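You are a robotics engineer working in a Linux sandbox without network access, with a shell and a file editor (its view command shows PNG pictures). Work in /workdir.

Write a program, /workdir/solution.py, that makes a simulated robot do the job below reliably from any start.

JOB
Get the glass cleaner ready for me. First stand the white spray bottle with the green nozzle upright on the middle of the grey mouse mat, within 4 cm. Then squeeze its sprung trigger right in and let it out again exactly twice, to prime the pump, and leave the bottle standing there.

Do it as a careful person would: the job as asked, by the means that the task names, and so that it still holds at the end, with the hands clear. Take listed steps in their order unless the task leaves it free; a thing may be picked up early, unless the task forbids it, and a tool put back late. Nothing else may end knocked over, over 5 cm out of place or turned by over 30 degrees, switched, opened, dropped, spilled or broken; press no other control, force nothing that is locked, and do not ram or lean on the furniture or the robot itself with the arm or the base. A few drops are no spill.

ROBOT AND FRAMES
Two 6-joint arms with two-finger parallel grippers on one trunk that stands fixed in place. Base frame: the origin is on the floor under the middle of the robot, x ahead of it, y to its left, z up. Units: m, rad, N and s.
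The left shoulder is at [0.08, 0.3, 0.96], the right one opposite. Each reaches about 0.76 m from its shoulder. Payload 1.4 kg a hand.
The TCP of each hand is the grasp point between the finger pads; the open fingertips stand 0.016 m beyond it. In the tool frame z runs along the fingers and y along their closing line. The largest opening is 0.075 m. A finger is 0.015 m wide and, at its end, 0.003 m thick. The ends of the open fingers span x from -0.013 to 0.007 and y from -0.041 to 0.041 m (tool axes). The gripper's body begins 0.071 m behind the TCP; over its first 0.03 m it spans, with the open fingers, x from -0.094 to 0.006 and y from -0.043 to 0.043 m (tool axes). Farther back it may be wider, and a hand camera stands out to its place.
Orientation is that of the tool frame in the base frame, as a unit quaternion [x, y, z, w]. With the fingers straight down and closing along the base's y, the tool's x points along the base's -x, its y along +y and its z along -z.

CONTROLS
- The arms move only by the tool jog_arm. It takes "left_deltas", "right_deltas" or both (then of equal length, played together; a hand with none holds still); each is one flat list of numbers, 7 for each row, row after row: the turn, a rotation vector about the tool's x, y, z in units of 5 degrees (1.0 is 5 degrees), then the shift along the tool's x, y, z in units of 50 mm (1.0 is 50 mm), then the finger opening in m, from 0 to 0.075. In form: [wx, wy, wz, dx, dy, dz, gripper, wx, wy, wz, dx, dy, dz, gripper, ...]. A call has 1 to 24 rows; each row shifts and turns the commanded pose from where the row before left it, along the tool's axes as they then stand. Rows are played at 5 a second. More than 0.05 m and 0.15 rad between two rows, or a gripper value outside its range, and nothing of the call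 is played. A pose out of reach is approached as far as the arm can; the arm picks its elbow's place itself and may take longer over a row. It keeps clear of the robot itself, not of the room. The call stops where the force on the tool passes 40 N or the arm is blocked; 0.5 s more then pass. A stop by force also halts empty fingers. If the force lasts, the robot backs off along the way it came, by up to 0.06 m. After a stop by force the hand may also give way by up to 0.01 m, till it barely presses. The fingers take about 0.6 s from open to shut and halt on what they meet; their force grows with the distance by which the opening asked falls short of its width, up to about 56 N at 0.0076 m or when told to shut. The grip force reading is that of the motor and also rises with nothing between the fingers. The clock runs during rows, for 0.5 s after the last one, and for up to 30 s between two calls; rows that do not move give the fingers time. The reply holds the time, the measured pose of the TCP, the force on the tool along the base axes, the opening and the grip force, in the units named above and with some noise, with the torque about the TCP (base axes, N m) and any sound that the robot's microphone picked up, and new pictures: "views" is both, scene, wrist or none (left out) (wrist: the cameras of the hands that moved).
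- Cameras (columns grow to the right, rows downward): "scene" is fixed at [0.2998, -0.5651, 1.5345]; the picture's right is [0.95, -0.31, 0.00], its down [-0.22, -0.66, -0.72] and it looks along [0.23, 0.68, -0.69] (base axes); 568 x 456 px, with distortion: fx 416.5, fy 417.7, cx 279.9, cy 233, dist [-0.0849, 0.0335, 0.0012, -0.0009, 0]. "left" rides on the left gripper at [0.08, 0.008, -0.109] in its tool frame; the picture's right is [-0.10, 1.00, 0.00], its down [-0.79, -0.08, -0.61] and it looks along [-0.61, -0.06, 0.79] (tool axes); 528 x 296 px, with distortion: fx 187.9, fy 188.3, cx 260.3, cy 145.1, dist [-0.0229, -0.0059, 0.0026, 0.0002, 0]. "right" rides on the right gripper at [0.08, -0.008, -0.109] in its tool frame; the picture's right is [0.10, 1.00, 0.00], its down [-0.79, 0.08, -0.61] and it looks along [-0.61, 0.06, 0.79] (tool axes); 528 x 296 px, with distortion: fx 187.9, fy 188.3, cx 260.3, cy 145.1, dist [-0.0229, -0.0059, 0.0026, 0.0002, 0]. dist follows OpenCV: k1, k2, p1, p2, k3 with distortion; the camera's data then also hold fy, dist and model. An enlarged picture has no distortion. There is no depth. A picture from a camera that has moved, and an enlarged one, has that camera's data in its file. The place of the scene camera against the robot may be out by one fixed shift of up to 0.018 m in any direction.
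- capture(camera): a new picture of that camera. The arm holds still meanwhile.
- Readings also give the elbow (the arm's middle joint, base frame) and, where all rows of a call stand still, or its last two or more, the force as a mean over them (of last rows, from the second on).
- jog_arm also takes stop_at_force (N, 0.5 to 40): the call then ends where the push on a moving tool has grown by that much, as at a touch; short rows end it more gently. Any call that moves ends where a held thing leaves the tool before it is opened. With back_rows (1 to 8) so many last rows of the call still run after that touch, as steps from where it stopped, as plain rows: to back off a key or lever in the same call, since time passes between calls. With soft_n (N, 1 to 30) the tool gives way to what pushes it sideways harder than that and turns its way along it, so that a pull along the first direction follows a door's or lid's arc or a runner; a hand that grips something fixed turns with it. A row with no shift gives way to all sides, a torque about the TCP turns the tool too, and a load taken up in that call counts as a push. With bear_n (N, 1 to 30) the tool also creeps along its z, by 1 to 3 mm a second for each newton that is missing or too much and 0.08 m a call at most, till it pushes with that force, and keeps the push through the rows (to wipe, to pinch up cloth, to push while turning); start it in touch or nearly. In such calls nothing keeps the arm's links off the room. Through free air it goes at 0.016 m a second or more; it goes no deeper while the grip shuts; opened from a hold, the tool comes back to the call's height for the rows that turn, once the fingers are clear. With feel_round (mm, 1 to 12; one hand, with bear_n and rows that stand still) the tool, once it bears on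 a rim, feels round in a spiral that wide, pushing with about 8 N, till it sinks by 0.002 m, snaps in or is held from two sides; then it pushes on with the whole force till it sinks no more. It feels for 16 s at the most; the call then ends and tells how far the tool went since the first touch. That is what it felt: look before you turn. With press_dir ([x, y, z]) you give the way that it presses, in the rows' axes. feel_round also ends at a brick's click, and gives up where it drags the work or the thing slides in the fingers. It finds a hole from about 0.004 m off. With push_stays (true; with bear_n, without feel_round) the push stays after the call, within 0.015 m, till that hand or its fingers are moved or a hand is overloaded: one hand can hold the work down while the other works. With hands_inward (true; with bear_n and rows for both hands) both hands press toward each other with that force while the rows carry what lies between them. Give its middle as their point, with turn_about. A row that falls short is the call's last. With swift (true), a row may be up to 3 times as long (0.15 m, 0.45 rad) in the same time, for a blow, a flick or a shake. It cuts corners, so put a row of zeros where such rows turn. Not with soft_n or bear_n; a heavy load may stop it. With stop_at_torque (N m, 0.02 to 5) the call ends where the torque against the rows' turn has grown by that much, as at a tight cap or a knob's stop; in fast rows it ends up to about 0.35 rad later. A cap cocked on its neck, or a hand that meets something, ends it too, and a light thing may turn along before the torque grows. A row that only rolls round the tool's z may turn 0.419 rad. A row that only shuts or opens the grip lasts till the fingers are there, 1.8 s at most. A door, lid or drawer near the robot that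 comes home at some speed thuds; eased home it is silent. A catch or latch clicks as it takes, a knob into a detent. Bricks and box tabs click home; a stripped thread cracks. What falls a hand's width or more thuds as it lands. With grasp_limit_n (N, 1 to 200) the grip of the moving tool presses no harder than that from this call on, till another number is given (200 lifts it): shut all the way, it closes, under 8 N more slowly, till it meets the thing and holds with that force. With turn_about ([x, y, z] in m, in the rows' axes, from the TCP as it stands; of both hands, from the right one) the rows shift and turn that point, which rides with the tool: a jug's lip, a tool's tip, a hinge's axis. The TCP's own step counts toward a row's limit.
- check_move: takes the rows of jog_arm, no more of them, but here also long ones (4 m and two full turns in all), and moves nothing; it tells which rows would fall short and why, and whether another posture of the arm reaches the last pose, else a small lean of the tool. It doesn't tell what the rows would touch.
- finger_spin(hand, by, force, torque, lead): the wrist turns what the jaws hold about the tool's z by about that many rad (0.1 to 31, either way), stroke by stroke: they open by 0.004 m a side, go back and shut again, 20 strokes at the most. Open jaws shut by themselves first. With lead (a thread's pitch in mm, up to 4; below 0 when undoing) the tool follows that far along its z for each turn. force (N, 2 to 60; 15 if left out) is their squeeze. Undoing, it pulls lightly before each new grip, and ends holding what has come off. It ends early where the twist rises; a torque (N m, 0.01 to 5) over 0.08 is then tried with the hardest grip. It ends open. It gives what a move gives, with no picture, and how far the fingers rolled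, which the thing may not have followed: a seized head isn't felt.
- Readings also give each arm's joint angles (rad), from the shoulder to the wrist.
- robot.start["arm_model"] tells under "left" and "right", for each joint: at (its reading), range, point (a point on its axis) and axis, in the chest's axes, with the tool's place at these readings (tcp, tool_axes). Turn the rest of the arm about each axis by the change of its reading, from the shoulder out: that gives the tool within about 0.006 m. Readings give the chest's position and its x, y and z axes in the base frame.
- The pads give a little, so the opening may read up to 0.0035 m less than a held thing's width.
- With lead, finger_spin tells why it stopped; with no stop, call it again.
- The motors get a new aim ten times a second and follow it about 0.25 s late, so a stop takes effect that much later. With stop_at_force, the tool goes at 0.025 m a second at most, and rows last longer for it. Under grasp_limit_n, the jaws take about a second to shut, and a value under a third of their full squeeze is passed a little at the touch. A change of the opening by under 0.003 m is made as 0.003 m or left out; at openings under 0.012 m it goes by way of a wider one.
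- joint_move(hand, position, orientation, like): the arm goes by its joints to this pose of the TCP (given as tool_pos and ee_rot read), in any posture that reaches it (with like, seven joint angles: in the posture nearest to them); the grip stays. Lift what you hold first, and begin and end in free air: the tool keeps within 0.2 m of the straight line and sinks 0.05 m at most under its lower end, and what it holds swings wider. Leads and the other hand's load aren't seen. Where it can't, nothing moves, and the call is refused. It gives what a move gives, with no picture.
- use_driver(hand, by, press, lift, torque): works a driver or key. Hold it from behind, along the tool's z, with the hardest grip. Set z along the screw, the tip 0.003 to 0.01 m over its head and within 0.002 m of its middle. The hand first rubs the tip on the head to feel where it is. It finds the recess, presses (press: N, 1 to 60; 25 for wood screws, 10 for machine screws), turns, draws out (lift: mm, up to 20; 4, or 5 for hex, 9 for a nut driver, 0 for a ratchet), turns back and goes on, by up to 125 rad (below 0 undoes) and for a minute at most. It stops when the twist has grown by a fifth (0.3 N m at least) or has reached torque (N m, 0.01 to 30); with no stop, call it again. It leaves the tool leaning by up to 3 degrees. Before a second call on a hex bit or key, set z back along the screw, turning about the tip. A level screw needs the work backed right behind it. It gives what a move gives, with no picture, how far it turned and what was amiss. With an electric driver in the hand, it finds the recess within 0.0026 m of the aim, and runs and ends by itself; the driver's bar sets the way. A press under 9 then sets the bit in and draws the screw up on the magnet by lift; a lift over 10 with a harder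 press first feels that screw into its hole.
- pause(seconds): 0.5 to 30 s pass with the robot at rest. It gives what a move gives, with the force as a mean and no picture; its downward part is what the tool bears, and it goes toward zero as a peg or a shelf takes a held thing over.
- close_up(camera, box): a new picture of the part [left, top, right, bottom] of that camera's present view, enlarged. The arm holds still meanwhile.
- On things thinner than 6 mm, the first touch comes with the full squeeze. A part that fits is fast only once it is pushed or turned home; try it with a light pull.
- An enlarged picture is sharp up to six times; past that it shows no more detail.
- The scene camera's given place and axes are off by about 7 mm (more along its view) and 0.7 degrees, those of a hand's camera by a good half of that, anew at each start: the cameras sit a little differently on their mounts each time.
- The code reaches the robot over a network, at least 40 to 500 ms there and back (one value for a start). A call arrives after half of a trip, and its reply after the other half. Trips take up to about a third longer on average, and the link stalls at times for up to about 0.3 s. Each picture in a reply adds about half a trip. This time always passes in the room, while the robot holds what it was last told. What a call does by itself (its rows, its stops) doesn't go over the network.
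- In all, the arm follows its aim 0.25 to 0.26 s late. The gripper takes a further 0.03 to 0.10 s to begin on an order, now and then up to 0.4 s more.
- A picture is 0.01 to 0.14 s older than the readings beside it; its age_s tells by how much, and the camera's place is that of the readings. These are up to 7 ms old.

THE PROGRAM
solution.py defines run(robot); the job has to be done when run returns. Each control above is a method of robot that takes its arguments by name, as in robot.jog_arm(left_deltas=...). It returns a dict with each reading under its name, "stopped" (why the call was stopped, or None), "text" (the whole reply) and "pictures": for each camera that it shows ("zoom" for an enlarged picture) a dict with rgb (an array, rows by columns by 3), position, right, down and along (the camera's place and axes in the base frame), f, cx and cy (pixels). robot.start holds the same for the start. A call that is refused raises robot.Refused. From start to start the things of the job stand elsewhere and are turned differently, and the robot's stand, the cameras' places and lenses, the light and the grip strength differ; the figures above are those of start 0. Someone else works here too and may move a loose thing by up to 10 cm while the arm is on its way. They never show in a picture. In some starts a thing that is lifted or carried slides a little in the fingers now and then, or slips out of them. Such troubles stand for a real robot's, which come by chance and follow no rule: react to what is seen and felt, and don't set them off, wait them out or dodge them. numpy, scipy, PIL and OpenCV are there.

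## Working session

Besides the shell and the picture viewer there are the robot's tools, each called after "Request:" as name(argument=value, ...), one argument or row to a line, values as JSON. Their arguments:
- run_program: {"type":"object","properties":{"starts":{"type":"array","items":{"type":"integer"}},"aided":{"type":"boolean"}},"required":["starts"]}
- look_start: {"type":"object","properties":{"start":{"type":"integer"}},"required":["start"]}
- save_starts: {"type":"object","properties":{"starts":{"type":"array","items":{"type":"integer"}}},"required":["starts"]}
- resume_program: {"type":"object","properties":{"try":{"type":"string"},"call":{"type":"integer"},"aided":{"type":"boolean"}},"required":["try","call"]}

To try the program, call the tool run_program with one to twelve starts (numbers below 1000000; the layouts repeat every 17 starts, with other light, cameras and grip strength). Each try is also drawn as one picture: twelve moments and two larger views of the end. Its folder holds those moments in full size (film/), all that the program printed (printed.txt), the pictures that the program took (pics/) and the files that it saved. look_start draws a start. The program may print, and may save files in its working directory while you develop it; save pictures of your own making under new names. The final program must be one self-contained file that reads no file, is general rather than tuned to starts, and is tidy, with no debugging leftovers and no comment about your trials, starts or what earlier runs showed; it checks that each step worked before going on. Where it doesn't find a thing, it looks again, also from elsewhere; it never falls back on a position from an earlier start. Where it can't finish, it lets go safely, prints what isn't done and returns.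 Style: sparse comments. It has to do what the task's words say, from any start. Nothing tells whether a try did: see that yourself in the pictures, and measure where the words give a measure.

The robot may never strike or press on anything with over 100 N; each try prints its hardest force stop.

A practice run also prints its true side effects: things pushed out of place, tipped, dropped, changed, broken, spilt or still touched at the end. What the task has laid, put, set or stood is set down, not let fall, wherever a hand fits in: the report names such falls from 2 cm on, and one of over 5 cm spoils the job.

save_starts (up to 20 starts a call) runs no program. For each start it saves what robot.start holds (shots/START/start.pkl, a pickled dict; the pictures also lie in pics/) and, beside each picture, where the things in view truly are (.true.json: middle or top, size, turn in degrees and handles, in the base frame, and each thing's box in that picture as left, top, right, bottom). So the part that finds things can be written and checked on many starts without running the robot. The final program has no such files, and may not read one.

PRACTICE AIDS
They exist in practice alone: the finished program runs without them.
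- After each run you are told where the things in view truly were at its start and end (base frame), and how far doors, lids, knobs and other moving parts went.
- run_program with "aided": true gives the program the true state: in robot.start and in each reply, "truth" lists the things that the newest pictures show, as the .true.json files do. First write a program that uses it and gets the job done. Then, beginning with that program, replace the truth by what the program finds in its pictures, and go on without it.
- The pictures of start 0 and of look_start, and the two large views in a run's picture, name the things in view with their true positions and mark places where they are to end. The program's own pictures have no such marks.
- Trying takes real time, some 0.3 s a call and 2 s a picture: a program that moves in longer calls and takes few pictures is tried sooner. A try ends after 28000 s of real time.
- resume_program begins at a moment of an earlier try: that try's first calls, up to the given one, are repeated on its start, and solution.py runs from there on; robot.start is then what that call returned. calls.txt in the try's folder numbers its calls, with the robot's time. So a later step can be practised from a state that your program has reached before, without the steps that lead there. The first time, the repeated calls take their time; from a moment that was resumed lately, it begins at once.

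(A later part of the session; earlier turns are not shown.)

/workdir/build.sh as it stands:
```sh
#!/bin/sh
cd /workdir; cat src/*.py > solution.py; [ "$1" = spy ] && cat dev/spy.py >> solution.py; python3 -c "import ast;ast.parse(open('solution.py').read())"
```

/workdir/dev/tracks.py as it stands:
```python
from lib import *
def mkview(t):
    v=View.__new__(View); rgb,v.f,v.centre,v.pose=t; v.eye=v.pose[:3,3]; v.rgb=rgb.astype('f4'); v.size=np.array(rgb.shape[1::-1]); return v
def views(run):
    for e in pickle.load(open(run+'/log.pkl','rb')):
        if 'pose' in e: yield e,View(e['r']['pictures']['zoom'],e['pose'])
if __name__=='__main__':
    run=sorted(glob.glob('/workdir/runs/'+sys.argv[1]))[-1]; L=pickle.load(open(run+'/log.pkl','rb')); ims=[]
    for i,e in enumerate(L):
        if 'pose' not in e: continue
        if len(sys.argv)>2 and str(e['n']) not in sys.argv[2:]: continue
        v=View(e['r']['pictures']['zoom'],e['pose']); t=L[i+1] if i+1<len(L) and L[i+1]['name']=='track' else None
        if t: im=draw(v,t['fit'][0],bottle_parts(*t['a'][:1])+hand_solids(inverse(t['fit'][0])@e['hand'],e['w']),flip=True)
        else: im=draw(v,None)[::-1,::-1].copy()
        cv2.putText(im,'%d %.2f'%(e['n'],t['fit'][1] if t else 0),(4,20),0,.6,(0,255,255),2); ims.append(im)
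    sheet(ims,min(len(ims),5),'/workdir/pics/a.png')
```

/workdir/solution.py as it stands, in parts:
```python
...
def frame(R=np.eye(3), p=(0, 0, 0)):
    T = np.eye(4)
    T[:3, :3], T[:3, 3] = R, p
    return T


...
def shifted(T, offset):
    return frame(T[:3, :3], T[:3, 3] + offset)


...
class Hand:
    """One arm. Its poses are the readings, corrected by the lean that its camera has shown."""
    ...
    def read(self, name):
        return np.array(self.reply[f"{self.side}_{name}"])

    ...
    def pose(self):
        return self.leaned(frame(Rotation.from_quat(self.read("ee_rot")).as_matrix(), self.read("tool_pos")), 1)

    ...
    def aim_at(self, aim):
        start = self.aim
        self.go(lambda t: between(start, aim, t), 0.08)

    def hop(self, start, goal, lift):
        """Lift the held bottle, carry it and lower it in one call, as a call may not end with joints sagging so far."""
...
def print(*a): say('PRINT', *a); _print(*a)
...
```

```bash
cd /workdir && for s in 0 14 3 11; do echo == $s; grep -h -B3 -A7 'w[23][0-9]\../0 ' runs/017_start$s/spy.txt | cut -c1-170 | head -24; done; for s in 3 4 11; do echo == 18 $s; grep -h -B6 -A9 'w[23][0-9]\../0 ' runs/018_start$s/spy.txt | grep -v -e afar -e '  mat' | cut -c1-170 | head -20; done
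```

```text
== 0
== 14
== 3
== 11
#20   true [729. -46. 935.] yaw -91.0 tilt 0 trig -0.0
  track 0.44 hand [ -0.4  -4.9 186.1] yaw 89.7 pitch -4.1 roll 0.6 
  locate [737.3 -42.1 795.1] -93 hand [ -0.4  -4.9 186.1] yaw 89.7 pitch -4.0 roll 0.6 lean [-0.8 -2. ]
#21 t33 r n2 p [733.7 -41.4 981.3] F [-11.1  -5.6   2.9] w30.2/0 f51 {'grasp_limit_n': 200}  
#22   true [729. -45. 935.] yaw -91.0 tilt 0 trig -0.0
  track 0.38 hand [ -0.3  -5.3 185.3] yaw 89.7 pitch -4.1 roll 0.4 
  held foot [737.3 -42.1 795.1] tilt [ 0. -0.] off [0. 0. 0.]
#23 t35 r n5 p [733.9 -40.9 982.8] F [-11.1  -6.2  -1. ] w30.2/0 f52   
#24 t41 r n24 p [589.3 166.1 989.2] F [ 1.1 -0.3  0.1] w30.2/0 f52   
#25   true [585. 160. 940.] yaw -60.0 tilt 4 trig -0.0
  track 0.23 hand [  1.5  -2.6 183.8] yaw 102.8 pitch -5.3 roll -1.7 
  held foot [590.9 165.4 803. ] tilt [0.6 0.6] off [-1.5  4.6 36.1]
#26 t43 r n5 p [590.2 163.2 987.8] F [-0.5 -0.2 -0.9] w30.2/0 f52   
#27 t44 r n2 p [591.2 162.9 987.5] F [-4.3 -3.   2.7] w30.2/0 f52   
#28   true [586. 159. 939.] yaw -60.0 tilt 4 trig -0.0
  track 0.22 hand [  2.   -2.9 183. ] yaw 105.3 pitch -5.7 roll -2.4 
  held foot [594.4 164.5 801.3] tilt [ 0.1 -0.1] off [0.2 1.3 0.3]
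#29   true [586. 159. 939.] yaw -60.0 tilt 4 trig -0.0
  afar 0.74 [594.9 150.6 797.7] -59
  mat 0.39 [450.6 133.1 803. ] 0
#30 t50 r n8 p [591.2 163.3 986.6] F [-2.9 -2.3  0.7] w56.2/56 f0   
== 18 3
  track 0.64 hand [  4.2  -1.7 183.7] yaw -5.9 pitch -4.1 roll -0.1
  locate [ 699.3 -110.9  806. ] 29 hand [  4.2  -1.7 183.7] yaw -5.9 pitch -4.0 roll -0.1 lean [ 0.9 -1.6]
#14   true [ 692. -116.  935.] yaw 30.0 tilt 0 trig -0.0 mat [498.  96.]
plan right grip -5 turn 10 from [694.6 -92.2 798.6] 33
#15 t38 r n2 p [ 696.1 -113.6  988.2] F [-4.2 -1.1  1. ] w32.0/0 f59   
#16   true [ 692. -116.  935.] yaw 30.0 tilt 0 trig -0.0 mat [498.  96.]
  track 0.61 hand [  3.8  -0.2 182.2] yaw -5.3 pitch -4.3 roll -0.2
  held foot [ 698.8 -111.5  806. ] tilt [ 0.2 -0.1] off [0. 0. 0.]
#17 t41 r n5 p [ 697.5 -114.2  990.1] F [-6.3 -1.6 -3.4] w32.0/0 f59   
#18 t47 r n24 p [508.1  90.3 995.9] F [0.4 0.  1.4] w32.0/0 f59   
#19   true [503.  87. 940.] yaw 40.0 tilt 2 trig -0.0 mat [498.  96.]
  track 0.61 hand [  1.9  -0.2 182.1] yaw -5.4 pitch -6.7 roll -0.2
  held foot [501.8  88.7 813.9] tilt [2.4 0.9] off [-1.2  0.7 28.9]
#20 t50 r n4 p [504.2  88.1 994.4] F [0.8 0.1 1.9] w32.0/0 f59   
#21   true [500.  85. 939.] yaw 40.0 tilt 1 trig -0.0 mat [498.  96.]
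  track 0.60 hand [  1.8  -0.3 182.3] yaw -5.6 pitch -6.8 roll -0.1
  held foot [500.6  87.8 812.1] tilt [1.6 0.5] off [-3.9 -0.6  1.6]
#22 t52 r n2 p [503.5  86.4 994.1] F [1.2 2.3 0.2] w32.0/0 f58   
#23   true [499.  84. 939.] yaw 40.0 tilt 0 trig -0.0 mat [498.  96.]
  track 0.60 hand [  1.3  -0.2 183. ] yaw -5.5 pitch -6.8 roll -0.1
== 18 4
  track 0.77 hand [  3.8  -1.9 185.9] yaw 90.6 pitch -4.6 roll 0.1
  locate [ 636.2 -140.7  797. ] -79 hand [  3.8  -2.  185.9] yaw 90.6 pitch -4.6 roll 0.1 lean [-0.8 -0.7]
#13   true [ 627. -145.  935.] yaw -76.0 tilt 0 trig -0.0 mat [541. 181.]
plan right grip 90 turn 20 from [ 623.4 -132.2  803.5] -76
#14 t33 r n2 p [ 633.1 -142.   982.8] F [-4.6 -1.6  0.5] w31.0/0 f60   
#15   true [ 627. -146.  935.] yaw -76.0 tilt 0 trig -0.0 mat [541. 181.]
  track 0.75 hand [  3.   -0.4 185.7] yaw 90.7 pitch -4.9 roll -0.3
  held foot [ 634.3 -140.3  797.1] tilt [ 0.5 -0.2] off [0. 0. 0.]
#16 t35 r n5 p [ 633.4 -142.3  984.5] F [-3.8 -1.6 -2.1] w31.0/0 f60   
#17 t40 r n24 p [555.4 185.  993.2] F [-1.2 -2.4  0.8] w31.0/0 f60   
#18   true [552. 177. 939.] yaw -57.0 tilt 2 trig -0.0 mat [541. 181.]
  track 0.71 hand [  3.2  -0.7 185. ] yaw 91.3 pitch -5.7 roll -0.8
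  held foot [552.3 188.1 808.2] tilt [ 1.7 -0.2] off [-6.1  3.8 31.4]
#19 t42 r n4 p [555.9 184.  991.9] F [-0.3 -1.5  1.9] w31.0/0 f60   
#20   true [552. 177. 939.] yaw -57.0 tilt 2 trig -0.0 mat [541. 181.]
  track 0.75 hand [  3.1  -0.7 185.1] yaw 91.5 pitch -5.9 roll -0.8
  held foot [552.5 186.3 806.8] tilt [ 1.8 -0. ] off [-6.   1.8  1.3]
#21 t44 r n2 p [556.  183.5 992. ] F [1.  1.1 1.4] w31.0/0 f60   
#22   true [552. 177. 939.] yaw -57.0 tilt 2 trig -0.0 mat [541. 181.]
  track 0.75 hand [  3.   -0.7 185.1] yaw 91.6 pitch -6.2 roll -0.8
== 18 11
  track 0.77 hand [  3.1  -0.8 186.1] yaw 90.2 pitch -4.8 roll -0.1
  locate [738.4 -41.9 796.4] -92 hand [  3.3  -0.7 186.1] yaw 90.2 pitch -4.4 roll 0.0 lean [-1.  -1.8]
#14   true [729. -46. 935.] yaw -91.0 tilt 0 trig -0.0 mat [580. 170.]
plan right grip 90 turn 30 from [734.9 -57.4 798.6] -91
#15 t37 r n2 p [735.7 -42.  982.8] F [-4.8 -2.4  0.8] w31.2/0 f51   
#16   true [729. -46. 935.] yaw -91.0 tilt 0 trig -0.0 mat [580. 170.]
  track 0.76 hand [  2.8  -0.2 185.6] yaw 90.4 pitch -4.6 roll -0.1
  held foot [738.3 -41.6 797.2] tilt [ 0.1 -0.1] off [0. 0. 0.]
#17 t39 r n5 p [736.1 -42.3 983.9] F [-11.1  -5.1  -2.2] w31.2/0 f52   
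#18 t45 r n24 p [588.  159.5 989.8] F [-0.4  0.   0.3] w31.2/0 f51   
#19   true [582. 153. 939.] yaw -61.0 tilt 2 trig -0.0 mat [580. 170.]
  track 0.71 hand [  1.9  -0.3 184.9] yaw 90.2 pitch -6.6 roll -0.6
  held foot [582.8 160.  804.9] tilt [2.1 0.2] off [ 0.1  5.7 35.4]
#20 t47 r n5 p [584.3 156.7 987.8] F [-2.9 -2.5  1. ] w31.2/0 f51   
#21   true [579. 151. 938.] yaw -62.0 tilt 0 trig -0.0 mat [580. 170.]
  track 0.69 hand [  1.3  -0.4 185.1] yaw 90.3 pitch -8.0 roll -0.5
  held foot [581.3 158.6 802.7] tilt [ 1.2 -0.3] off [-3.   2.2  2.1]
#22   true [579. 151. 938.] yaw -62.0 tilt 0 trig -0.0 mat [580. 170.]
#23 t54 r n10 p [583.6 156.8 985. ] F [2.  2.3 0.4] w55.1/56 f0   
#24 t57 r n10 p [486.7 107.2 980.5] F [ 2.7  3.4 -1.5] w55.1/56 f0   
```

View /workdir/runs/018_start14/film.png

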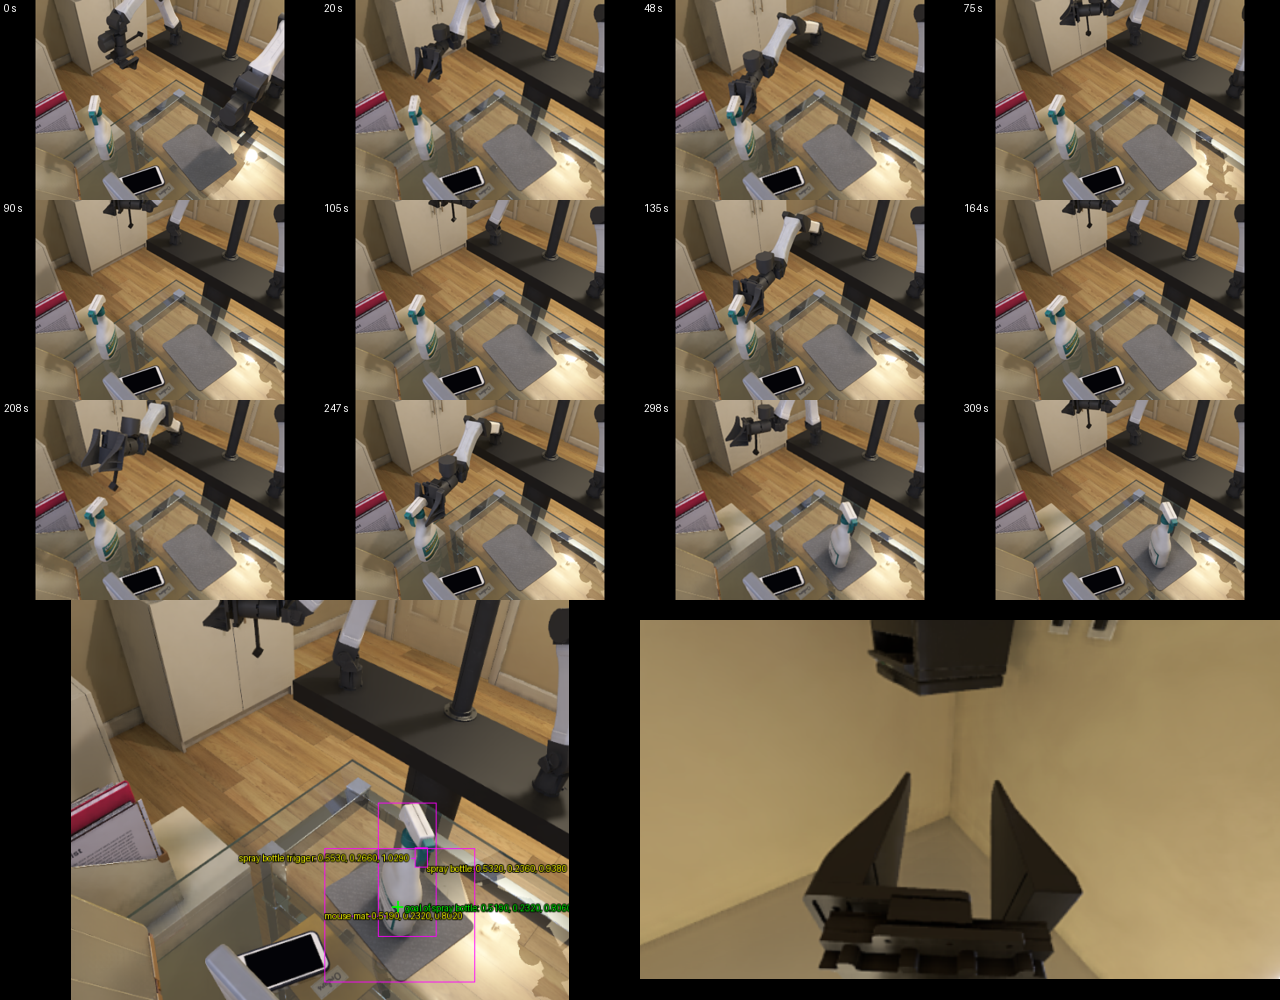

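Request:
run_program(
  starts=[31,48,17,34],
  aided=true,
)

```text
start 31: the program ran to its end; ended at 115 s after 52 calls; force stops 0; side effects: none; picture: runs/019_start31/film.png
truly, at the start (base frame, m): spray bottle middle [0.752, -0.033, 0.935], turned -131.0 degrees; mouse mat middle [0.519, 0.232, 0.802], turned 79.0 degrees; spray bottle trigger middle [0.776, -0.005, 1.025], turned to -0.0 degrees (shut 0.0, open 20.0); mobile phone middle [0.75, 0.158, 0.805], turned -115.0 degrees; yellow order book cover middle [0.651, 0.151, 0.63], turned to -0.0 degrees (shut 0.0, open 185.0); yellow order book middle [0.647, 0.15, 0.625], turned -6.0 degrees; dial middle [0.78, 0.39, 0.848], turned to 0.0 degrees (shut 0.0, open 355.0); timer middle [0.78, 0.39, 0.817], turned -100.0 degrees
truly, at the end (base frame, m): spray bottle middle [0.51, 0.228, 0.938], turned -120.0 degrees; mouse mat middle [0.519, 0.232, 0.802], turned 79.0 degrees; spray bottle trigger middle [0.529, 0.26, 1.029], turned to -0.0 degrees (shut 0.0, open 20.0)
truly, parts that move: spray bottle trigger turns from 0 (shut) to 20 (open) degrees: -0 at the start, -0 to 20 on the way, -0 at the end; yellow order book cover turns from 0 (shut) to 185 (open) degrees: -0 at the start, -0 to -0 on the way, -0 at the end; dial turns from 0 (shut) to 355 (open) degrees: 0 at the start, 0 to 0 on the way, 0 at the end; red hardback notebook cover turns from 0 (shut) to 185 (open) degrees: -0 at the start, -0 to -0 on the way, -0 at the end; lilac notebook cover turns from 0 (shut) to 180 (open) degrees: 0 at the start, 0 to 0 on the way, 0 at the end; maroon notebook cover turns from 0 (shut) to 180 (open) degrees: 0 at the start, 0 to 0 on the way, 0 at the end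; white notebook cover turns from 0 (shut) to 180 (open) degrees: 0 at the start, 0 to 0 on the way, 0 at the end; red diary cover turns from 0 (shut) to 185 (open) degrees: -0 at the start, -0 to -0 on the way, -0 at the end
Done: the bottle stands on the middle of the mat and its pump is primed.

start 48: the program ran to its end; ended at 218 s after 88 calls; force stops 0; side effects: none; picture: runs/019_start48/film.png
truly, at the start (base frame, m): spray bottle middle [0.752, -0.033, 0.935], turned -131.0 degrees; mouse mat middle [0.519, 0.232, 0.802], turned 79.0 degrees; spray bottle trigger middle [0.776, -0.005, 1.025], turned to -0.0 degrees (shut 0.0, open 20.0); mobile phone middle [0.75, 0.158, 0.805], turned -115.0 degrees; yellow order book cover middle [0.651, 0.151, 0.63], turned to -0.0 degrees (shut 0.0, open 185.0); yellow order book middle [0.647, 0.15, 0.625], turned -6.0 degrees; dial middle [0.78, 0.39, 0.848], turned to 0.0 degrees (shut 0.0, open 355.0); timer middle [0.78, 0.39, 0.817], turned -100.0 degrees
truly, at the end (base frame, m): spray bottle middle [0.506, 0.226, 0.938], turned -52.0 degrees; mouse mat middle [0.519, 0.232, 0.802], turned 79.0 degrees; spray bottle trigger middle [0.483, 0.255, 1.029], turned to -0.0 degrees (shut 0.0, open 20.0)
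truly, parts that move: spray bottle trigger turns from 0 (shut) to 20 (open) degrees: -0 at the start, -0 to 20 on the way, -0 at the end; yellow order book cover turns from 0 (shut) to 185 (open) degrees: -0 at the start, -0 to -0 on the way, -0 at the end; dial turns from 0 (shut) to 355 (open) degrees: 0 at the start, 0 to 0 on the way, 0 at the end; red hardback notebook cover turns from 0 (shut) to 185 (open) degrees: -0 at the start, -0 to -0 on the way, -0 at the end; maroon notebook cover turns from 0 (shut) to 180 (open) degrees: 0 at the start, 0 to 0 on the way, 0 at the end; lilac notebook cover turns from 0 (shut) to 180 (open) degrees: 0 at the start, 0 to 0 on the way, 0 at the end; white notebook cover turns from 0 (shut) to 180 (open) degrees: 0 at the start, 0 to 0 on the way, 0 at the end; tablet cover turns from 0 (shut) to 180 (open) degrees: -0 at the start, -0 to -0 on the way, -0 at the end
Starting again: the bottle or the mat is not to be seen
Done: the bottle stands on the middle of the mat and its pump is primed.

start 17: the program ran to its end; ended at 132 s after 56 calls; force stops 0; side effects: none; picture: runs/019_start17/film.png
truly, at the start (base frame, m): spray bottle middle [0.736, 0.059, 0.935], turned 117.0 degrees; mouse mat middle [0.511, 0.288, 0.802], turned -109.0 degrees; spray bottle trigger middle [0.753, 0.026, 1.025], turned to -0.0 degrees (shut 0.0, open 20.0); yellow order book cover middle [0.651, 0.251, 0.63], turned to -0.0 degrees (shut 0.0, open 185.0); mobile phone middle [0.75, 0.258, 0.805], turned -115.0 degrees; yellow order book middle [0.647, 0.25, 0.625], turned -6.0 degrees; dial middle [0.78, 0.49, 0.848], turned to 0.0 degrees (shut 0.0, open 355.0); timer middle [0.78, 0.49, 0.817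], turned -100.0 degrees
truly, at the end (base frame, m): spray bottle middle [0.512, 0.272, 0.938], turned 135.0 degrees; mouse mat middle [0.511, 0.288, 0.802], turned -109.0 degrees; spray bottle trigger middle [0.538, 0.246, 1.029], turned to -0.0 degrees (shut 0.0, open 20.0)
truly, parts that move: spray bottle trigger turns from 0 (shut) to 20 (open) degrees: -0 at the start, -0 to 20 on the way, -0 at the end; yellow order book cover turns from 0 (shut) to 185 (open) degrees: -0 at the start, -0 to -0 on the way, -0 at the end; dial turns from 0 (shut) to 355 (open) degrees: 0 at the start, 0 to 0 on the way, 0 at the end; black hardback notebook cover turns from 0 (shut) to 185 (open) degrees: -0 at the start, -0 to -0 on the way, -0 at the end; pink exercise book cover turns from 0 (shut) to 185 (open) degrees: -0 at the start, -0 to -0 on the way, -0 at the end; small brown notebook cover turns from 0 (shut) to 180 (open) degrees: -0 at the start, -0 to -0 on the way, -0 at the end; red diary cover turns from 0 (shut) to 185 (open) degrees: -0 at the start, -0 to -0 on the way, -0 at the end; red hardback notebook cover turns from 0 (shut) to 185 (open) degrees: -0 at the start, -0 to -0 on the way, -0 at the end
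Done: the bottle stands on the middle of the mat and its pump is primed.

start 34: the program ran to its end; ended at 215 s after 93 calls; force stops 0; side effects: glass spray tipped; picture: runs/019_start34/film.png
truly, at the start (base frame, m): spray bottle middle [0.736, 0.059, 0.935], turned 117.0 degrees; mouse mat middle [0.511, 0.288, 0.802], turned -109.0 degrees; spray bottle trigger middle [0.753, 0.026, 1.025], turned to -0.0 degrees (shut 0.0, open 20.0); yellow order book cover middle [0.651, 0.251, 0.63], turned to -0.0 degrees (shut 0.0, open 185.0); mobile phone middle [0.75, 0.258, 0.805], turned -115.0 degrees; yellow order book middle [0.647, 0.25, 0.625], turned -6.0 degrees; dial middle [0.78, 0.49, 0.848], turned to 0.0 degrees (shut 0.0, open 355.0); timer middle [0.78, 0.49, 0.817], turned -100.0 degrees
truly, at the end (base frame, m): spray bottle middle [0.589, 0.384, 0.831], turned 152.0 degrees; mouse mat middle [0.512, 0.288, 0.802], turned -107.0 degrees; spray bottle trigger middle [0.664, 0.446, 0.828], turned to -0.0 degrees (shut 0.0, open 20.0)
truly, parts that move: spray bottle trigger turns from 0 (shut) to 20 (open) degrees: -0 at the start, -0 to -0 on the way, -0 at the end; yellow order book cover turns from 0 (shut) to 185 (open) degrees: -0 at the start, -0 to -0 on the way, -0 at the end; dial turns from 0 (shut) to 355 (open) degrees: 0 at the start, 0 to 0 on the way, 0 at the end; white notebook cover turns from 0 (shut) to 180 (open) degrees: 0 at the start, 0 to 0 on the way, 0 at the end; red hardback notebook cover turns from 0 (shut) to 185 (open) degrees: -0 at the start, -0 to -0 on the way, -0 at the end; lilac notebook cover turns from 0 (shut) to 180 (open) degrees: 0 at the start, 0 to 0 on the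 way, 0 at the end; maroon notebook cover turns from 0 (shut) to 180 (open) degrees: 0 at the start, 0 to 0 on the way, 0 at the end; tablet cover turns from 0 (shut) to 180 (open) degrees: -0 at the start, -0 to -0 on the way, -0 at the end
Starting again: the bottle or the mat is not to be seen
Starting again: the bottle or the mat is not to be seen
Starting again: the bottle or the mat is not to be seen
Starting again: the bottle or the mat is not to be seen
Starting again: the bottle or the mat is not to be seen
Starting again: the bottle or the mat is not to be seen
Starting again: the bottle or the mat is not to be seen
Not done
```

```bash
cd /workdir && for s in 31 48 17 34; do echo == $s; grep -h -B2 -A3 -e 'w[23][0-9]\../0 ' -e ^plan runs/019_start$s/spy.txt | grep -v -e '  mat' | cut -c1-150 | head -60; done
```

```text
== 31
  afar 0.85 [763.1 -62.7 804.2] 50
plan right grip -30 turn 10 from [763.1 -62.7 804.2] 50
#4   true [752. -33. 935.] yaw 49.0 tilt 0 trig -0.0 mat [519. 232.]
  fingers 1.00 [ 3.9 -3.4 -0.8]
#5 t19 r n24 p [ 603.6 -199.3  996.3] F [-4.8 -1.8  1.6] w56.1/56 f0   
--
  afar 0.86 [764.1 -61.6 803.8] 51
plan right grip -30 turn 10 from [764.1 -61.6 803.8] 51
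#17 t45 r n2 p [743.5 -34.2 998.6] F [-6.6 -3.1  0.9] w30.4/0 f60   
#18   true [752. -32. 936.] yaw 47.0 tilt 1 trig -0.0 mat [519. 232.]
  track 0.65 hand [  5.   -0.  181.2] yaw -29.6 pitch -3.9 roll 1.4
  held foot [747.8 -35.2 817.3] tilt [0.1 0.8] off [0. 0. 0.]
#19 t47 r n6 p [ 744.3  -33.7 1000.9] F [-10.   -4.   -1.7] w30.4/0 f60   
#20 t53 r n24 p [ 510.2  229.  1005.3] F [-2.1 -4.2  0.9] w30.4/0 f60   
#21   true [516. 231. 940.] yaw 57.0 tilt 2 trig -0.0 mat [519. 232.]
  track 0.62 hand [  5.5  -0.2 179.6] yaw -30.1 pitch -5.1 roll 1.2
  held foot [510.9 229.3 825.6] tilt [1.3 0.8] off [-0.5  0.3 33.3]
#22 t55 r n5 p [ 507.1  228.3 1004.1] F [1.1 3.  1.6] w30.4/0 f60   
#23   true [515. 230. 939.] yaw 57.0 tilt 2 trig -0.0 mat [519. 232.]
  track 0.64 hand [  5.3  -0.1 179.9] yaw -30.5 pitch -5.9 roll 1.2
  held foot [508.7 229.6 824.1] tilt [1.  0.4] off [-0.9 -1.8  1.1]
== 48
  afar 0.55 [771.1 -39.5 801.4] 73
plan right grip -60 turn 50 from [771.1 -39.5 801.4] 73
#16   true [752. -33. 935.] yaw 49.0 tilt 0 trig -0.0 mat [519. 232.]
  fingers 0.96 [-6.2  4.   7.4]
#17 t47 r n24 p [610.4 -79.1 993.8] F [-3.9 -3.   0.7] w56.0/56 f0   
--
  afar 0.55 [773.5 -38.8 801.4] 76
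plan right grip -60 turn 40 from [771.1 -39.5 801.4] 73
#27 t68 r n2 p [ 748.5  -35.9 1001.9] F [8.4 5.2 0.5] w30.0/0 f60   
#28   true [753. -32. 937.] yaw 36.0 tilt 4 trig -0.0 mat [519. 232.]
  track 0.50 hand [  3.    1.2 188.6] yaw -57.7 pitch -5.1 roll 2.2
  held foot [749.5 -41.7 813.3] tilt [0.5 1.2] off [0. 0. 0.]
#29 t70 r n5 p [ 748.8  -35.7 1003.3] F [-14.2  -8.4  -2.8] w30.0/0 f60   
#30 t76 r n24 p [ 510.8  217.2 1019.2] F [0.3 0.4 2.1] w32.1/0 f60   
#31   true [517. 222. 941.] yaw 75.0 tilt 10 trig -0.0 mat [519. 232.]
  track 0.48 hand [  8.1  -1.1 192.6] yaw -58.7 pitch -5.6 roll 2.8
  held foot [516.6 221.1 826.6] tilt [0.2 0.3] off [-4.5  4.8 23. ]
#32 t78 r n4 p [ 512.3  215.2 1018. ] F [-1.  -1.4  0.8] w32.1/0 f60   
#33   true [517. 221. 941.] yaw 75.0 tilt 10 trig -0.0 mat [519. 232.]
  track 0.49 hand [  9.9  -1.9 190.9] yaw -58.3 pitch -6.1 roll 3.4
  held foot [518.4 219.1 826.9] tilt [0.5 0.8] off [-2.2  1.   1.2]
--
  afar 0.86 [521.2 196.4 803. ] 88
plan right grip -70 turn 30 from [521.2 196.4 803. ] 88
#42 t112 r n24 p [ 473.2 -375.4 1013.4] F [-3.9 -1.2 -0.9] w56.3/56 f0   
#43 t117 r n24 p [367.3 136.  992.6] F [-1.3 -6.8  3.2] w56.3/56 f0   
#44 t119 r n3 p [367.6 137.7 993.6] F [-1.2 -3.5  1.4] w56.3/56 f0   
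--
  afar 0.87 [520.4 196.2 803. ] 89
plan right grip -70 turn 30 from [520.4 196.2 803. ] 89
#53 t135 r n2 p [ 500.3  196.3 1005.6] F [-1.4 -2.3  1.2] w31.4/0 f60   
#54   true [505. 200. 938.] yaw 91.0 tilt 0 trig -0.0 mat [519. 232.]
  track 0.70 hand [  3.7  -0.2 185. ] yaw -70.2 pitch -3.4 roll -0.2
  held foot [503.7 197.1 820.6] tilt [-0.   0.2] off [0. 0. 0.]
#55 t138 r n5 p [ 500.8  196.  1007.4] F [-3.2 -4.8 -3.1] w31.4/0 f60   
#56 t144 r n24 p [ 510.3  226.2 1009.2] F [-3.1 -3.4  0.7] w31.1/0 f59   
#57   true [511. 230. 939.] yaw 122.0 tilt 3 trig -0.0 mat [519. 232.]
  track 0.74 hand [  3.4  -0.3 184.5] yaw -70.2 pitch -4.6 roll 0.0
  held foot [509.3 224.9 824.7] tilt [0.9 1.3] off [ 2.2 -3.3 39.6]
#58 t146 r n5 p [ 507.9  225.3 1007.6] F [0.4 0.8 1.8] w31.1/0 f59   
#59   true [510. 229. 939.] yaw 122.0 tilt 2 trig -0.0 mat [519. 232.]
  track 0.74 hand [  3.   -0.3 184.6] yaw -70.1 pitch -5.5 roll 0.0
  held foot [507.6 224.7 823. ] tilt [0.6 1. ] off [-0.5 -3.3  1.6]
== 17
  afar 0.79 [708.   71.2 801.6] -61
plan right grip 90 turn 20 from [708.   71.2 801.6] -61
#4   true [736.  59. 935.] yaw -63.0 tilt 0 trig -0.0 mat [511. 288.]
  fingers 1.00 [ 6.1 -1.9 -0.1]
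#5 t19 r n24 p [ 584.9 -188.2  999.2] F [-3.8 -1.4 -0.5] w56.0/56 f0   
--
  afar 0.73 [708.1  71.  801.2] -61
plan right grip 90 turn 20 from [708.1  71.  801.2] -61
#15 t37 r n2 p [728.9  64.1 999.8] F [-9.2 -5.5  0.1] w31.2/0 f56   
#16   true [736.  59. 935.] yaw -62.0 tilt 0 trig -0.0 mat [511. 288.]
  track 0.67 hand [  2.4  -0.  185. ] yaw 89.4 pitch -3.2 roll 0.2
  held foot [731.6  65.5 814.8] tilt [-0.2 -0.1] off [0. 0. 0.]
#17 t40 r n6 p [ 729.6   64.2 1002.3] F [-3.8 -1.9 -2.6] w31.2/0 f56   
#18 t45 r n24 p [ 517.   286.3 1008.1] F [-2.4 -5.   0.1] w31.0/0 f56   
#19   true [528. 278. 939.] yaw -43.0 tilt 3 trig -0.0 mat [511. 288.]
  track 0.73 hand [  1.8   0.  184.6] yaw 89.0 pitch -4.2 roll 0.3
  held foot [513.5 284.7 823.6] tilt [1.5 0.9] off [-5.2  3.4 37.8]
#20 t48 r n5 p [ 518.6  282.9 1006. ] F [ 0.  -1.1 -0.4] w31.0/0 f56   
#21   true [527. 277. 939.] yaw -43.0 tilt 2 trig -0.0 mat [511. 288.]
  track 0.69 hand [  1.    0.1 184.4] yaw 89.0 pitch -5.8 roll 0.3
  held foot [515.9 282.8 821.6] tilt [1.1 0.2] off [-6.3  0.5  2.1]
--
  afar 0.73 [506.1 291.  797.3] -43
#23 t53 r n6 p [ 520.3  282.7 1008.4] F [-2.9 -2.9 -0.3] w31.0/0 f56   
#24 t58 r n24 p [ 504.2  285.7 1008.7] F [ 6.9  8.5 -2.3] w31.0/0 f56   
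#25   true [515. 278. 939.] yaw -43.0 tilt 2 trig -0.0 mat [511. 288.]
  track 0.70 hand [  0.9   0.1 184.4] yaw 89.1 pitch -6.8 roll 0.3
  held foot [501.7 284.8 824.3] tilt [1.  0.4] off [-5.6  2.1 42.9]
#26 t61 r n6 p [ 504.1  284.1 1006.1] F [-1.7 -0.7  0.2] w31.0/0 f56   
#27   true [514. 277. 939.] yaw -43.0 tilt 2 trig -0.0 mat [511. 288.]
  track 0.71 hand [  0.6   0.1 184.4] yaw 89.0 pitch -7.7 roll 0.4
  held foot [501.8 283.7 821.7] tilt [0.9 0.3] off [-3.   0.2  2.6]
== 34
  afar 0.82 [735.4  43.4 804.9] -63
plan right grip 90 turn 20 from [735.4  43.4 804.9] -63
#4   true [736.  59. 935.] yaw -63.0 tilt 0 trig -0.0 mat [511. 288.]
  fingers 0.92 [ 3.2 -2.2 -5.8]
#5 t19 r n24 p [ 598.5 -210.1 1000.1] F [-4.5 -1.6  1.7] w56.0/56 f0   
--
  afar 0.78 [737.8  39.2 807.1] -63
plan right grip 90 turn 20 from [737.8  39.2 807.1] -63
#15 t37 r n2 p [ 727.7   64.8 1000.3] F [-7.5 -4.4  0.2] w31.3/0 f56   
#16   true [736.  59. 935.] yaw -63.0 tilt 0 trig -0.0 mat [511. 288.]
  track 0.76 hand [  2.3   0.1 185.6] yaw 89.8 pitch -3.5 roll 0.0
  held foot [730.2  66.2 814.7] tilt [-0.1 -0.1] off [0. 0. 0.]
#17 t40 r n6 p [ 728.2   66.2 1003.5] F [ 5.5  4.1 -1.9] w31.3/0 f56   
#18 t45 r n24 p [ 499.3  304.2 1026.1] F [2.2 3.7 0.3] w32.6/0 f56   
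#19   true [497. 288. 940.] yaw -53.0 tilt 12 trig -0.0 mat [511. 288.]
  track 0.39 hand [ -8.   -0.4 187.6] yaw 89.2 pitch -2.4 roll -1.9
  held foot [506.6 315.6 841. ] tilt [-1.7 -3. ] off [ 0.2 -1.1 20.4]
#20 t48 r n5 p [ 503.7  313.2 1024.2] F [-10.5 -15.1  -0.1] w32.6/0 f56   
#21   true [500. 294. 940.] yaw -53.0 tilt 14 trig -0.0 mat [511. 288.]
  track 0.37 hand [ -7.4  -0.5 188.5] yaw 89.4 pitch -1.5 roll -2.0
  held foot [504.1 315.3 838.6] tilt [ 0.4 -0.2] off [1.2 0.7 2.4]
--
  afar 0.59 [511.7 312.9 793.2] -63
#23 t53 r n6 p [ 505.1  312.2 1027. ] F [ 5.3  7.9 -3.1] w32.6/0 f56   
#24 t59 r n24 p [ 499.1  281.8 1025.8] F [ 4.2  5.7 -0.9] w32.6/0 f56   
#25   true [492. 264. 940.] yaw -52.0 tilt 14 trig -0.0 mat [511. 288.]
  track 0.42 hand [ -6.8  -0.5 188.7] yaw 89.2 pitch -1.0 roll -2.0
  held foot [499.9 284.8 840.2] tilt [ 0.3 -0.4] off [ 0.4 -3.7 43.7]
#26 t61 r n6 p [ 498.3  282.6 1023.7] F [-7.5 -9.8 -1.1] w32.4/0 f56   
#27   true [492. 265. 940.] yaw -52.0 tilt 14 trig -0.0 mat [511. 288.]
  track 0.41 hand [ -6.7  -0.4 188.7] yaw 89.3 pitch -0.9 roll -1.9
  held foot [498.2 285.  838.1] tilt [ 0.5 -0.2] off [-0.1  0.6  2.1]
```

```bash
cd /workdir/dev && python3 tracks.py '019_start34' 16 19 21 25 && cp ../pics/a.png ../pics/a1.png && python3 tracks.py '019_start48' 28 31 33 54 57 && cp ../pics/a.png ../pics/a2.png && python3 -c "
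import cv2,numpy as np
a,b=cv2.imread('../pics/a1.png'),cv2.imread('../pics/a2.png')
w=max(a.shape[1],b.shape[1]); p=lambda x:np.pad(x,((0,0),(0,w-x.shape[1]),(0,0)))
cv2.imwrite('../pics/a.png',np.vstack([p(a),p(b)]))"; cat sheet.py; cat ../runs/019_start34/calls.txt | head -30
```

```text
import sys,glob,cv2,numpy as np
def sheet(ims,cols,out,w=None,h=None):
    W=w or max(i.shape[1] for i in ims); H=h or max(i.shape[0] for i in ims)
    rows=(len(ims)+cols-1)//cols
    S=np.zeros((H*rows,W*cols,3),'u1')
    for k,im in enumerate(ims):
        s=min(W/im.shape[1],H/im.shape[0],1 if w is None else 9)
        if s!=1: im=cv2.resize(im,None,fx=s,fy=s,interpolation=cv2.INTER_AREA)[:H,:W]
        S[k//cols*H:k//cols*H+im.shape[0],k%cols*W:k%cols*W+im.shape[1]]=im
    cv2.imwrite(out,S)
if __name__=='__main__':
    cols=int(sys.argv[1]); out=sys.argv[2]; ims=[]
    for f in sys.argv[3:]:
        im=cv2.imread(f); cv2.putText(im,f.split('/')[-1][:-4],(4,14),0,.5,(0,0,255)); ims.append(im)
    sheet(ims,cols,out)
1 5.1 s jog_arm
2 10.4 s jog_arm
3 10.6 s capture
4 12.8 s close_up
5 18.6 s jog_arm
6 21.3 s jog_arm
7 21.6 s close_up
8 25.5 s jog_arm
9 25.8 s close_up
10 28.9 s jog_arm
11 29.1 s close_up
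12 32.0 s jog_arm
13 32.3 s close_up
14 33.2 s capture
15 36.8 s jog_arm
16 37.1 s close_up
17 39.7 s jog_arm
18 45.3 s jog_arm
19 45.6 s close_up
20 47.9 s jog_arm
21 48.2 s close_up
22 49.0 s capture
23 53.0 s jog_arm
24 58.6 s jog_arm
25 58.9 s close_up
26 61.4 s jog_arm
27 61.7 s close_up
28 62.6 s capture
29 67.9 s jog_arm
30 70.7 s jog_arm
```

View /workdir/pics/a.png

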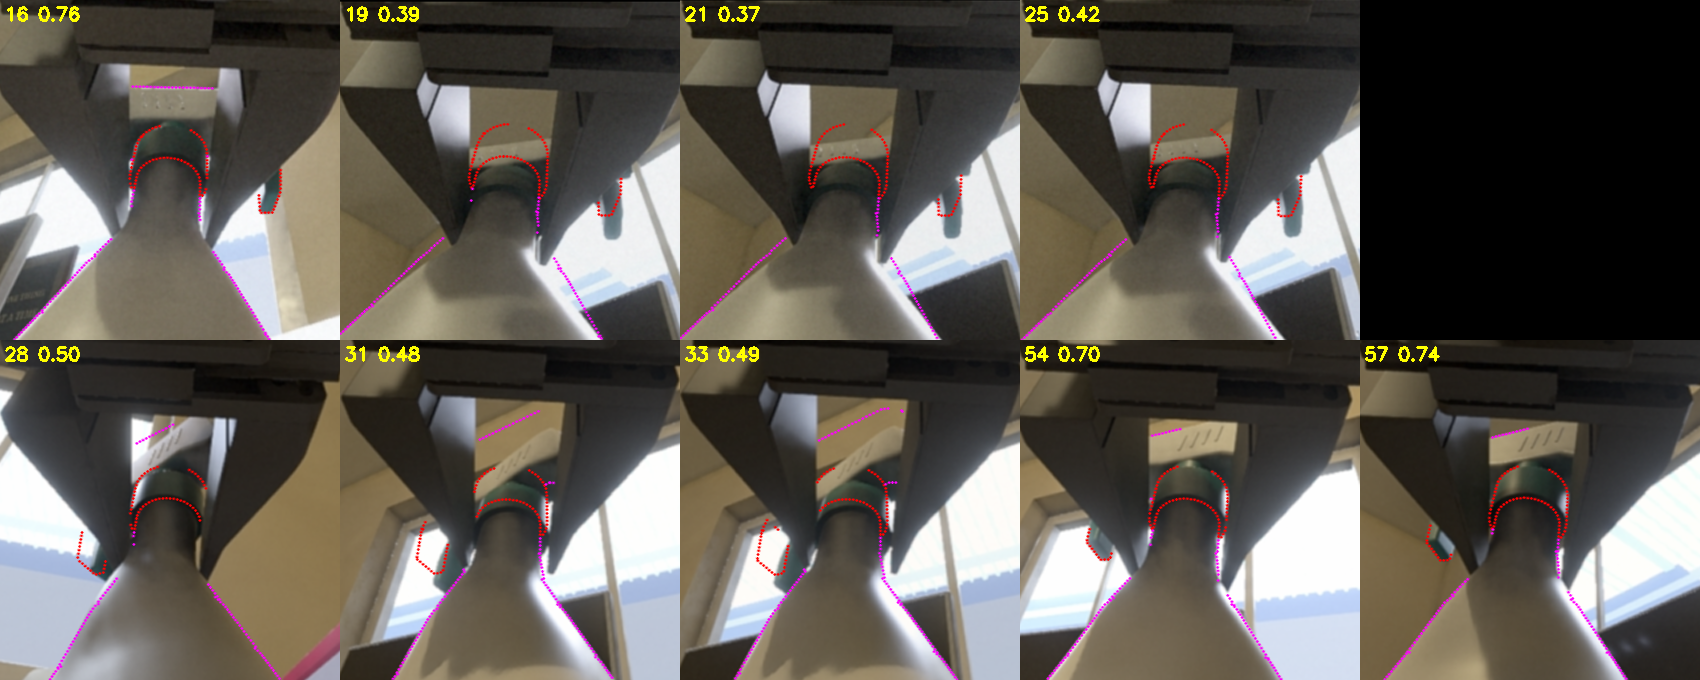

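```bash
cd /workdir && grep -h "locate" runs/019_start17/spy.txt | sed -n 4,5p; grep -h "locate" runs/019_start34/spy.txt | sed -n 4,5p
cat > dev/xbase.py <<'E'

def _setup(robot, side, lean):
    h = Hand.__new__(Hand); h.robot, h.side, h.sign = robot, side, 1 if side == 'left' else -1
    h.reply, h.opening, h.lean, h.base = robot.start, 0.0, np.radians(lean), np.array([.06, .3 * h.sign, .96]); h.aim = h.pose
    return h
def _truth(robot, tag):
    robot.capture(camera='scene'); t = TRUTH['spray bottle']; _F.pop()
    print(tag, np.array(t['centre']) * 1000, 'yaw', t['yaw'], 'tilt', t.get('tilt'))
E
cat > dev/x4.py <<'E'
def _x(robot):
    hand = _setup(robot, 'right', LEAN); start = hand.pose
    for limit in (200, 30, 20, 14, 10, 7):
        robot.jog_arm(right_deltas=[0]*6+[0.045], grasp_limit_n=limit)
        hand.reply = robot.jog_arm(right_deltas=([0]*6+[0.0])*6, grasp_limit_n=limit)
        hand.aim = p = hand.pose; w = hand.width
        try:
            hand.hop(p, shifted(p, [-0.02, 0.02, 0]), 0.03)
            hand.aim_at(frame(p[:3, :3], hand.pose[:3, 3]))
        except Trouble as t: print(t); break
        _truth(robot, f'limit {limit} f {hand.read("finger_force")} w {w} {hand.width} dz {1000 * (hand.pose - p)[2, 3]:.1f}')
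        if (hand.pose - p)[2, 3] > 0.01: break
_run = _x
E
./build.sh spy; cat dev/xbase.py dev/x4.py >> solution.py; echo 'LEAN=[2.5,-1]' >> solution.py
```

```text
  locate [730.7  65.1 814.4] -64 hand [  2.8  -1.8 187.5] yaw 88.9 pitch -3.4 roll 0.2 lean [ 1.1 -3.3]
  locate [506.  279.2 822.1] -44 hand [170.9  -6.2 177.3] yaw 89.3 pitch -6.3 roll 0.4 lean [ 0.2 -3.7]
  locate [729.6  64.7 813.7] -64 hand [  1.9   2.6 187.6] yaw 89.9 pitch -3.7 roll -0.2 lean [ 1.7 -3.2]
```

Request:
resume_program(
  try="019_start17",
  call=16,
  aided=true,
)

```text
start 17: the program ran to its end; ended at 117 s after 36 calls; force stops 0; side effects: glass spray is still touched; picture: runs/020_start17/film.png
truly, at the start (base frame, m): spray bottle middle [0.736, 0.059, 0.935], turned 117.0 degrees; mouse mat middle [0.511, 0.288, 0.802], turned -109.0 degrees; spray bottle trigger middle [0.753, 0.026, 1.025], turned to -0.0 degrees (shut 0.0, open 20.0); yellow order book cover middle [0.651, 0.251, 0.63], turned to -0.0 degrees (shut 0.0, open 185.0); mobile phone middle [0.75, 0.258, 0.805], turned -115.0 degrees; yellow order book middle [0.647, 0.25, 0.625], turned -6.0 degrees; dial middle [0.78, 0.49, 0.848], turned to 0.0 degrees (shut 0.0, open 355.0); timer middle [0.78, 0.49, 0.817], turned -100.0 degrees
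truly, at the end (base frame, m): spray bottle middle [0.621, 0.153, 0.936], turned 110.0 degrees; mouse mat middle [0.511, 0.288, 0.802], turned -109.0 degrees; spray bottle trigger middle [0.641, 0.122, 1.027], turned to -0.0 degrees (shut 0.0, open 20.0); mobile phone middle [0.75, 0.258, 0.805], turned -115.0 degrees; tablet cover middle [0.991, 0.105, 0.943], turned to -0.0 degrees (shut 0.0, open 180.0); plastic folder middle [0.892, -0.053, 0.851], turned 0.0 degrees; tablet middle [0.995, 0.104, 0.941], turned -115.0 degrees; maroon notebook middle [0.894, -0.061, 0.849], turned 0.0 degrees; yellow order book cover middle [0.651, 0.251, 0.63], turned to -0.0 degrees (shut 0.0, open 185.0); red hardback notebook middle [0.89, -0.078, 0.864], turned 0.0 degrees; yellow order book middle [0.647, 0.25, 0.625], turned -6.0 degrees; tablet stand middle [0.978, 0.116, 0.885], turned -115.0 degrees; maroon notebook cover middle [0.898, -0.067, 0.85], turned to 0.0 degrees (shut 0.0, open 180.0); red hardback notebook cover middle [0.893, -0.084, 0.865], turned to -0.0 degrees (shut 0.0, open 185.0); dial middle [0.78, 0.49, 0.848], turned to 0.0 degrees (shut 0.0, open 355.0); lilac notebook middle [0.891, -0.099, 0.85], turned -1.0 degrees
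truly, parts that move: spray bottle trigger turns from 0 (shut) to 20 (open) degrees: -0 at the start, -0 to -0 on the way, -0 at the end; yellow order book cover turns from 0 (shut) to 185 (open) degrees: -0 at the start, -0 to -0 on the way, -0 at the end; dial turns from 0 (shut) to 355 (open) degrees: 0 at the start, 0 to 0 on the way, 0 at the end; black hardback notebook cover turns from 0 (shut) to 185 (open) degrees: -0 at the start, -0 to -0 on the way, -0 at the end; pink exercise book cover turns from 0 (shut) to 185 (open) degrees: -0 at the start, -0 to -0 on the way, -0 at the end; small brown notebook cover turns from 0 (shut) to 180 (open) degrees: -0 at the start, -0 to -0 on the way, -0 at the end; red diary cover turns from 0 (shut) to 185 (open) degrees: -0 at the start, -0 to -0 on the way, -0 at the end; red hardback notebook cover turns from 0 (shut) to 185 (open) degrees: -0 at the start, -0 to -0 on the way, -0 at the end
limit 200 f 56.4 w 0.0318 0.0318 dz 0.7 [723.  72. 935.] yaw 117.0 tilt 1
limit 30 f 28.0 w 0.032 0.032 dz -0.2 [705.  87. 935.] yaw 117.0 tilt 1
limit 20 f 17.8 w 0.0315 0.0315 dz 0.2 [687. 103. 935.] yaw 117.0 tilt 1
limit 14 f 16.6 w 0.031 0.031 dz 0.8 [665. 120. 935.] yaw 113.0 tilt 1
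limit 10 f 11.5 w 0.0305 0.0305 dz 0.3 [644. 136. 936.] yaw 112.0 tilt 2
limit 7 f 5.9 w 0.0305 0.0305 dz 1.3 [621. 153. 936.] yaw 110.0 tilt 5
```

Request:
resume_program(
  try="019_start34",
  call=16,
  aided=true,
)

```text
start 34: the program ran to its end; ended at 64 s after 12 calls; force stops 0; side effects: glass spray is still touched; picture: runs/021_start34/film.png
truly, at the start (base frame, m): spray bottle middle [0.736, 0.059, 0.935], turned 117.0 degrees; mouse mat middle [0.511, 0.288, 0.802], turned -109.0 degrees; spray bottle trigger middle [0.753, 0.026, 1.025], turned to -0.0 degrees (shut 0.0, open 20.0); yellow order book cover middle [0.651, 0.251, 0.63], turned to -0.0 degrees (shut 0.0, open 185.0); mobile phone middle [0.75, 0.258, 0.805], turned -115.0 degrees; yellow order book middle [0.647, 0.25, 0.625], turned -6.0 degrees; dial middle [0.78, 0.49, 0.848], turned to 0.0 degrees (shut 0.0, open 355.0); timer middle [0.78, 0.49, 0.817], turned -100.0 degrees
truly, at the end (base frame, m): spray bottle middle [0.68, 0.098, 0.936], turned 98.0 degrees; mouse mat middle [0.511, 0.288, 0.802], turned -109.0 degrees; spray bottle trigger middle [0.708, 0.064, 1.023], turned to -0.0 degrees (shut 0.0, open 20.0); mobile phone middle [0.75, 0.258, 0.805], turned -115.0 degrees; plastic folder middle [0.892, -0.053, 0.851], turned 0.0 degrees; tablet cover middle [0.991, 0.105, 0.943], turned to -0.0 degrees (shut 0.0, open 180.0); maroon notebook middle [0.894, -0.061, 0.849], turned 0.0 degrees; red hardback notebook middle [0.89, -0.078, 0.864], turned 0.0 degrees; tablet middle [0.995, 0.104, 0.941], turned -115.0 degrees; red hardback notebook cover middle [0.893, -0.084, 0.865], turned to -0.0 degrees (shut 0.0, open 185.0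); maroon notebook cover middle [0.898, -0.067, 0.85], turned to 0.0 degrees (shut 0.0, open 180.0); lilac notebook middle [0.891, -0.099, 0.85], turned -1.0 degrees; tablet stand middle [0.978, 0.116, 0.885], turned -115.0 degrees; lilac notebook cover middle [0.898, -0.109, 0.848], turned to 0.0 degrees (shut 0.0, open 180.0); white notebook middle [0.893, -0.133, 0.843], turned 0.0 degrees; white notebook cover middle [0.899, -0.143, 0.844], turned to 0.0 degrees (shut 0.0, open 180.0)
truly, parts that move: spray bottle trigger turns from 0 (shut) to 20 (open) degrees: -0 at the start, -0 to -0 on the way, -0 at the end; yellow order book cover turns from 0 (shut) to 185 (open) degrees: -0 at the start, -0 to -0 on the way, -0 at the end; dial turns from 0 (shut) to 355 (open) degrees: 0 at the start, 0 to 0 on the way, 0 at the end; white notebook cover turns from 0 (shut) to 180 (open) degrees: 0 at the start, 0 to 0 on the way, 0 at the end; red hardback notebook cover turns from 0 (shut) to 185 (open) degrees: -0 at the start, -0 to -0 on the way, -0 at the end; lilac notebook cover turns from 0 (shut) to 180 (open) degrees: 0 at the start, 0 to 0 on the way, 0 at the end; tablet cover turns from 0 (shut) to 180 (open) degrees: -0 at the start, -0 to -0 on the way, -0 at the end; maroon notebook cover turns from 0 (shut) to 180 (open) degrees: 0 at the start, 0 to 0 on the way, 0 at the end
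limit 200 f 55.2 w 0.0315 0.0313 dz 0.3 [720.  78. 935.] yaw 117.0 tilt 1
limit 30 f 25.6 w 0.0322 0.0335 dz 20.0 [680.  98. 936.] yaw 98.0 tilt 15
```

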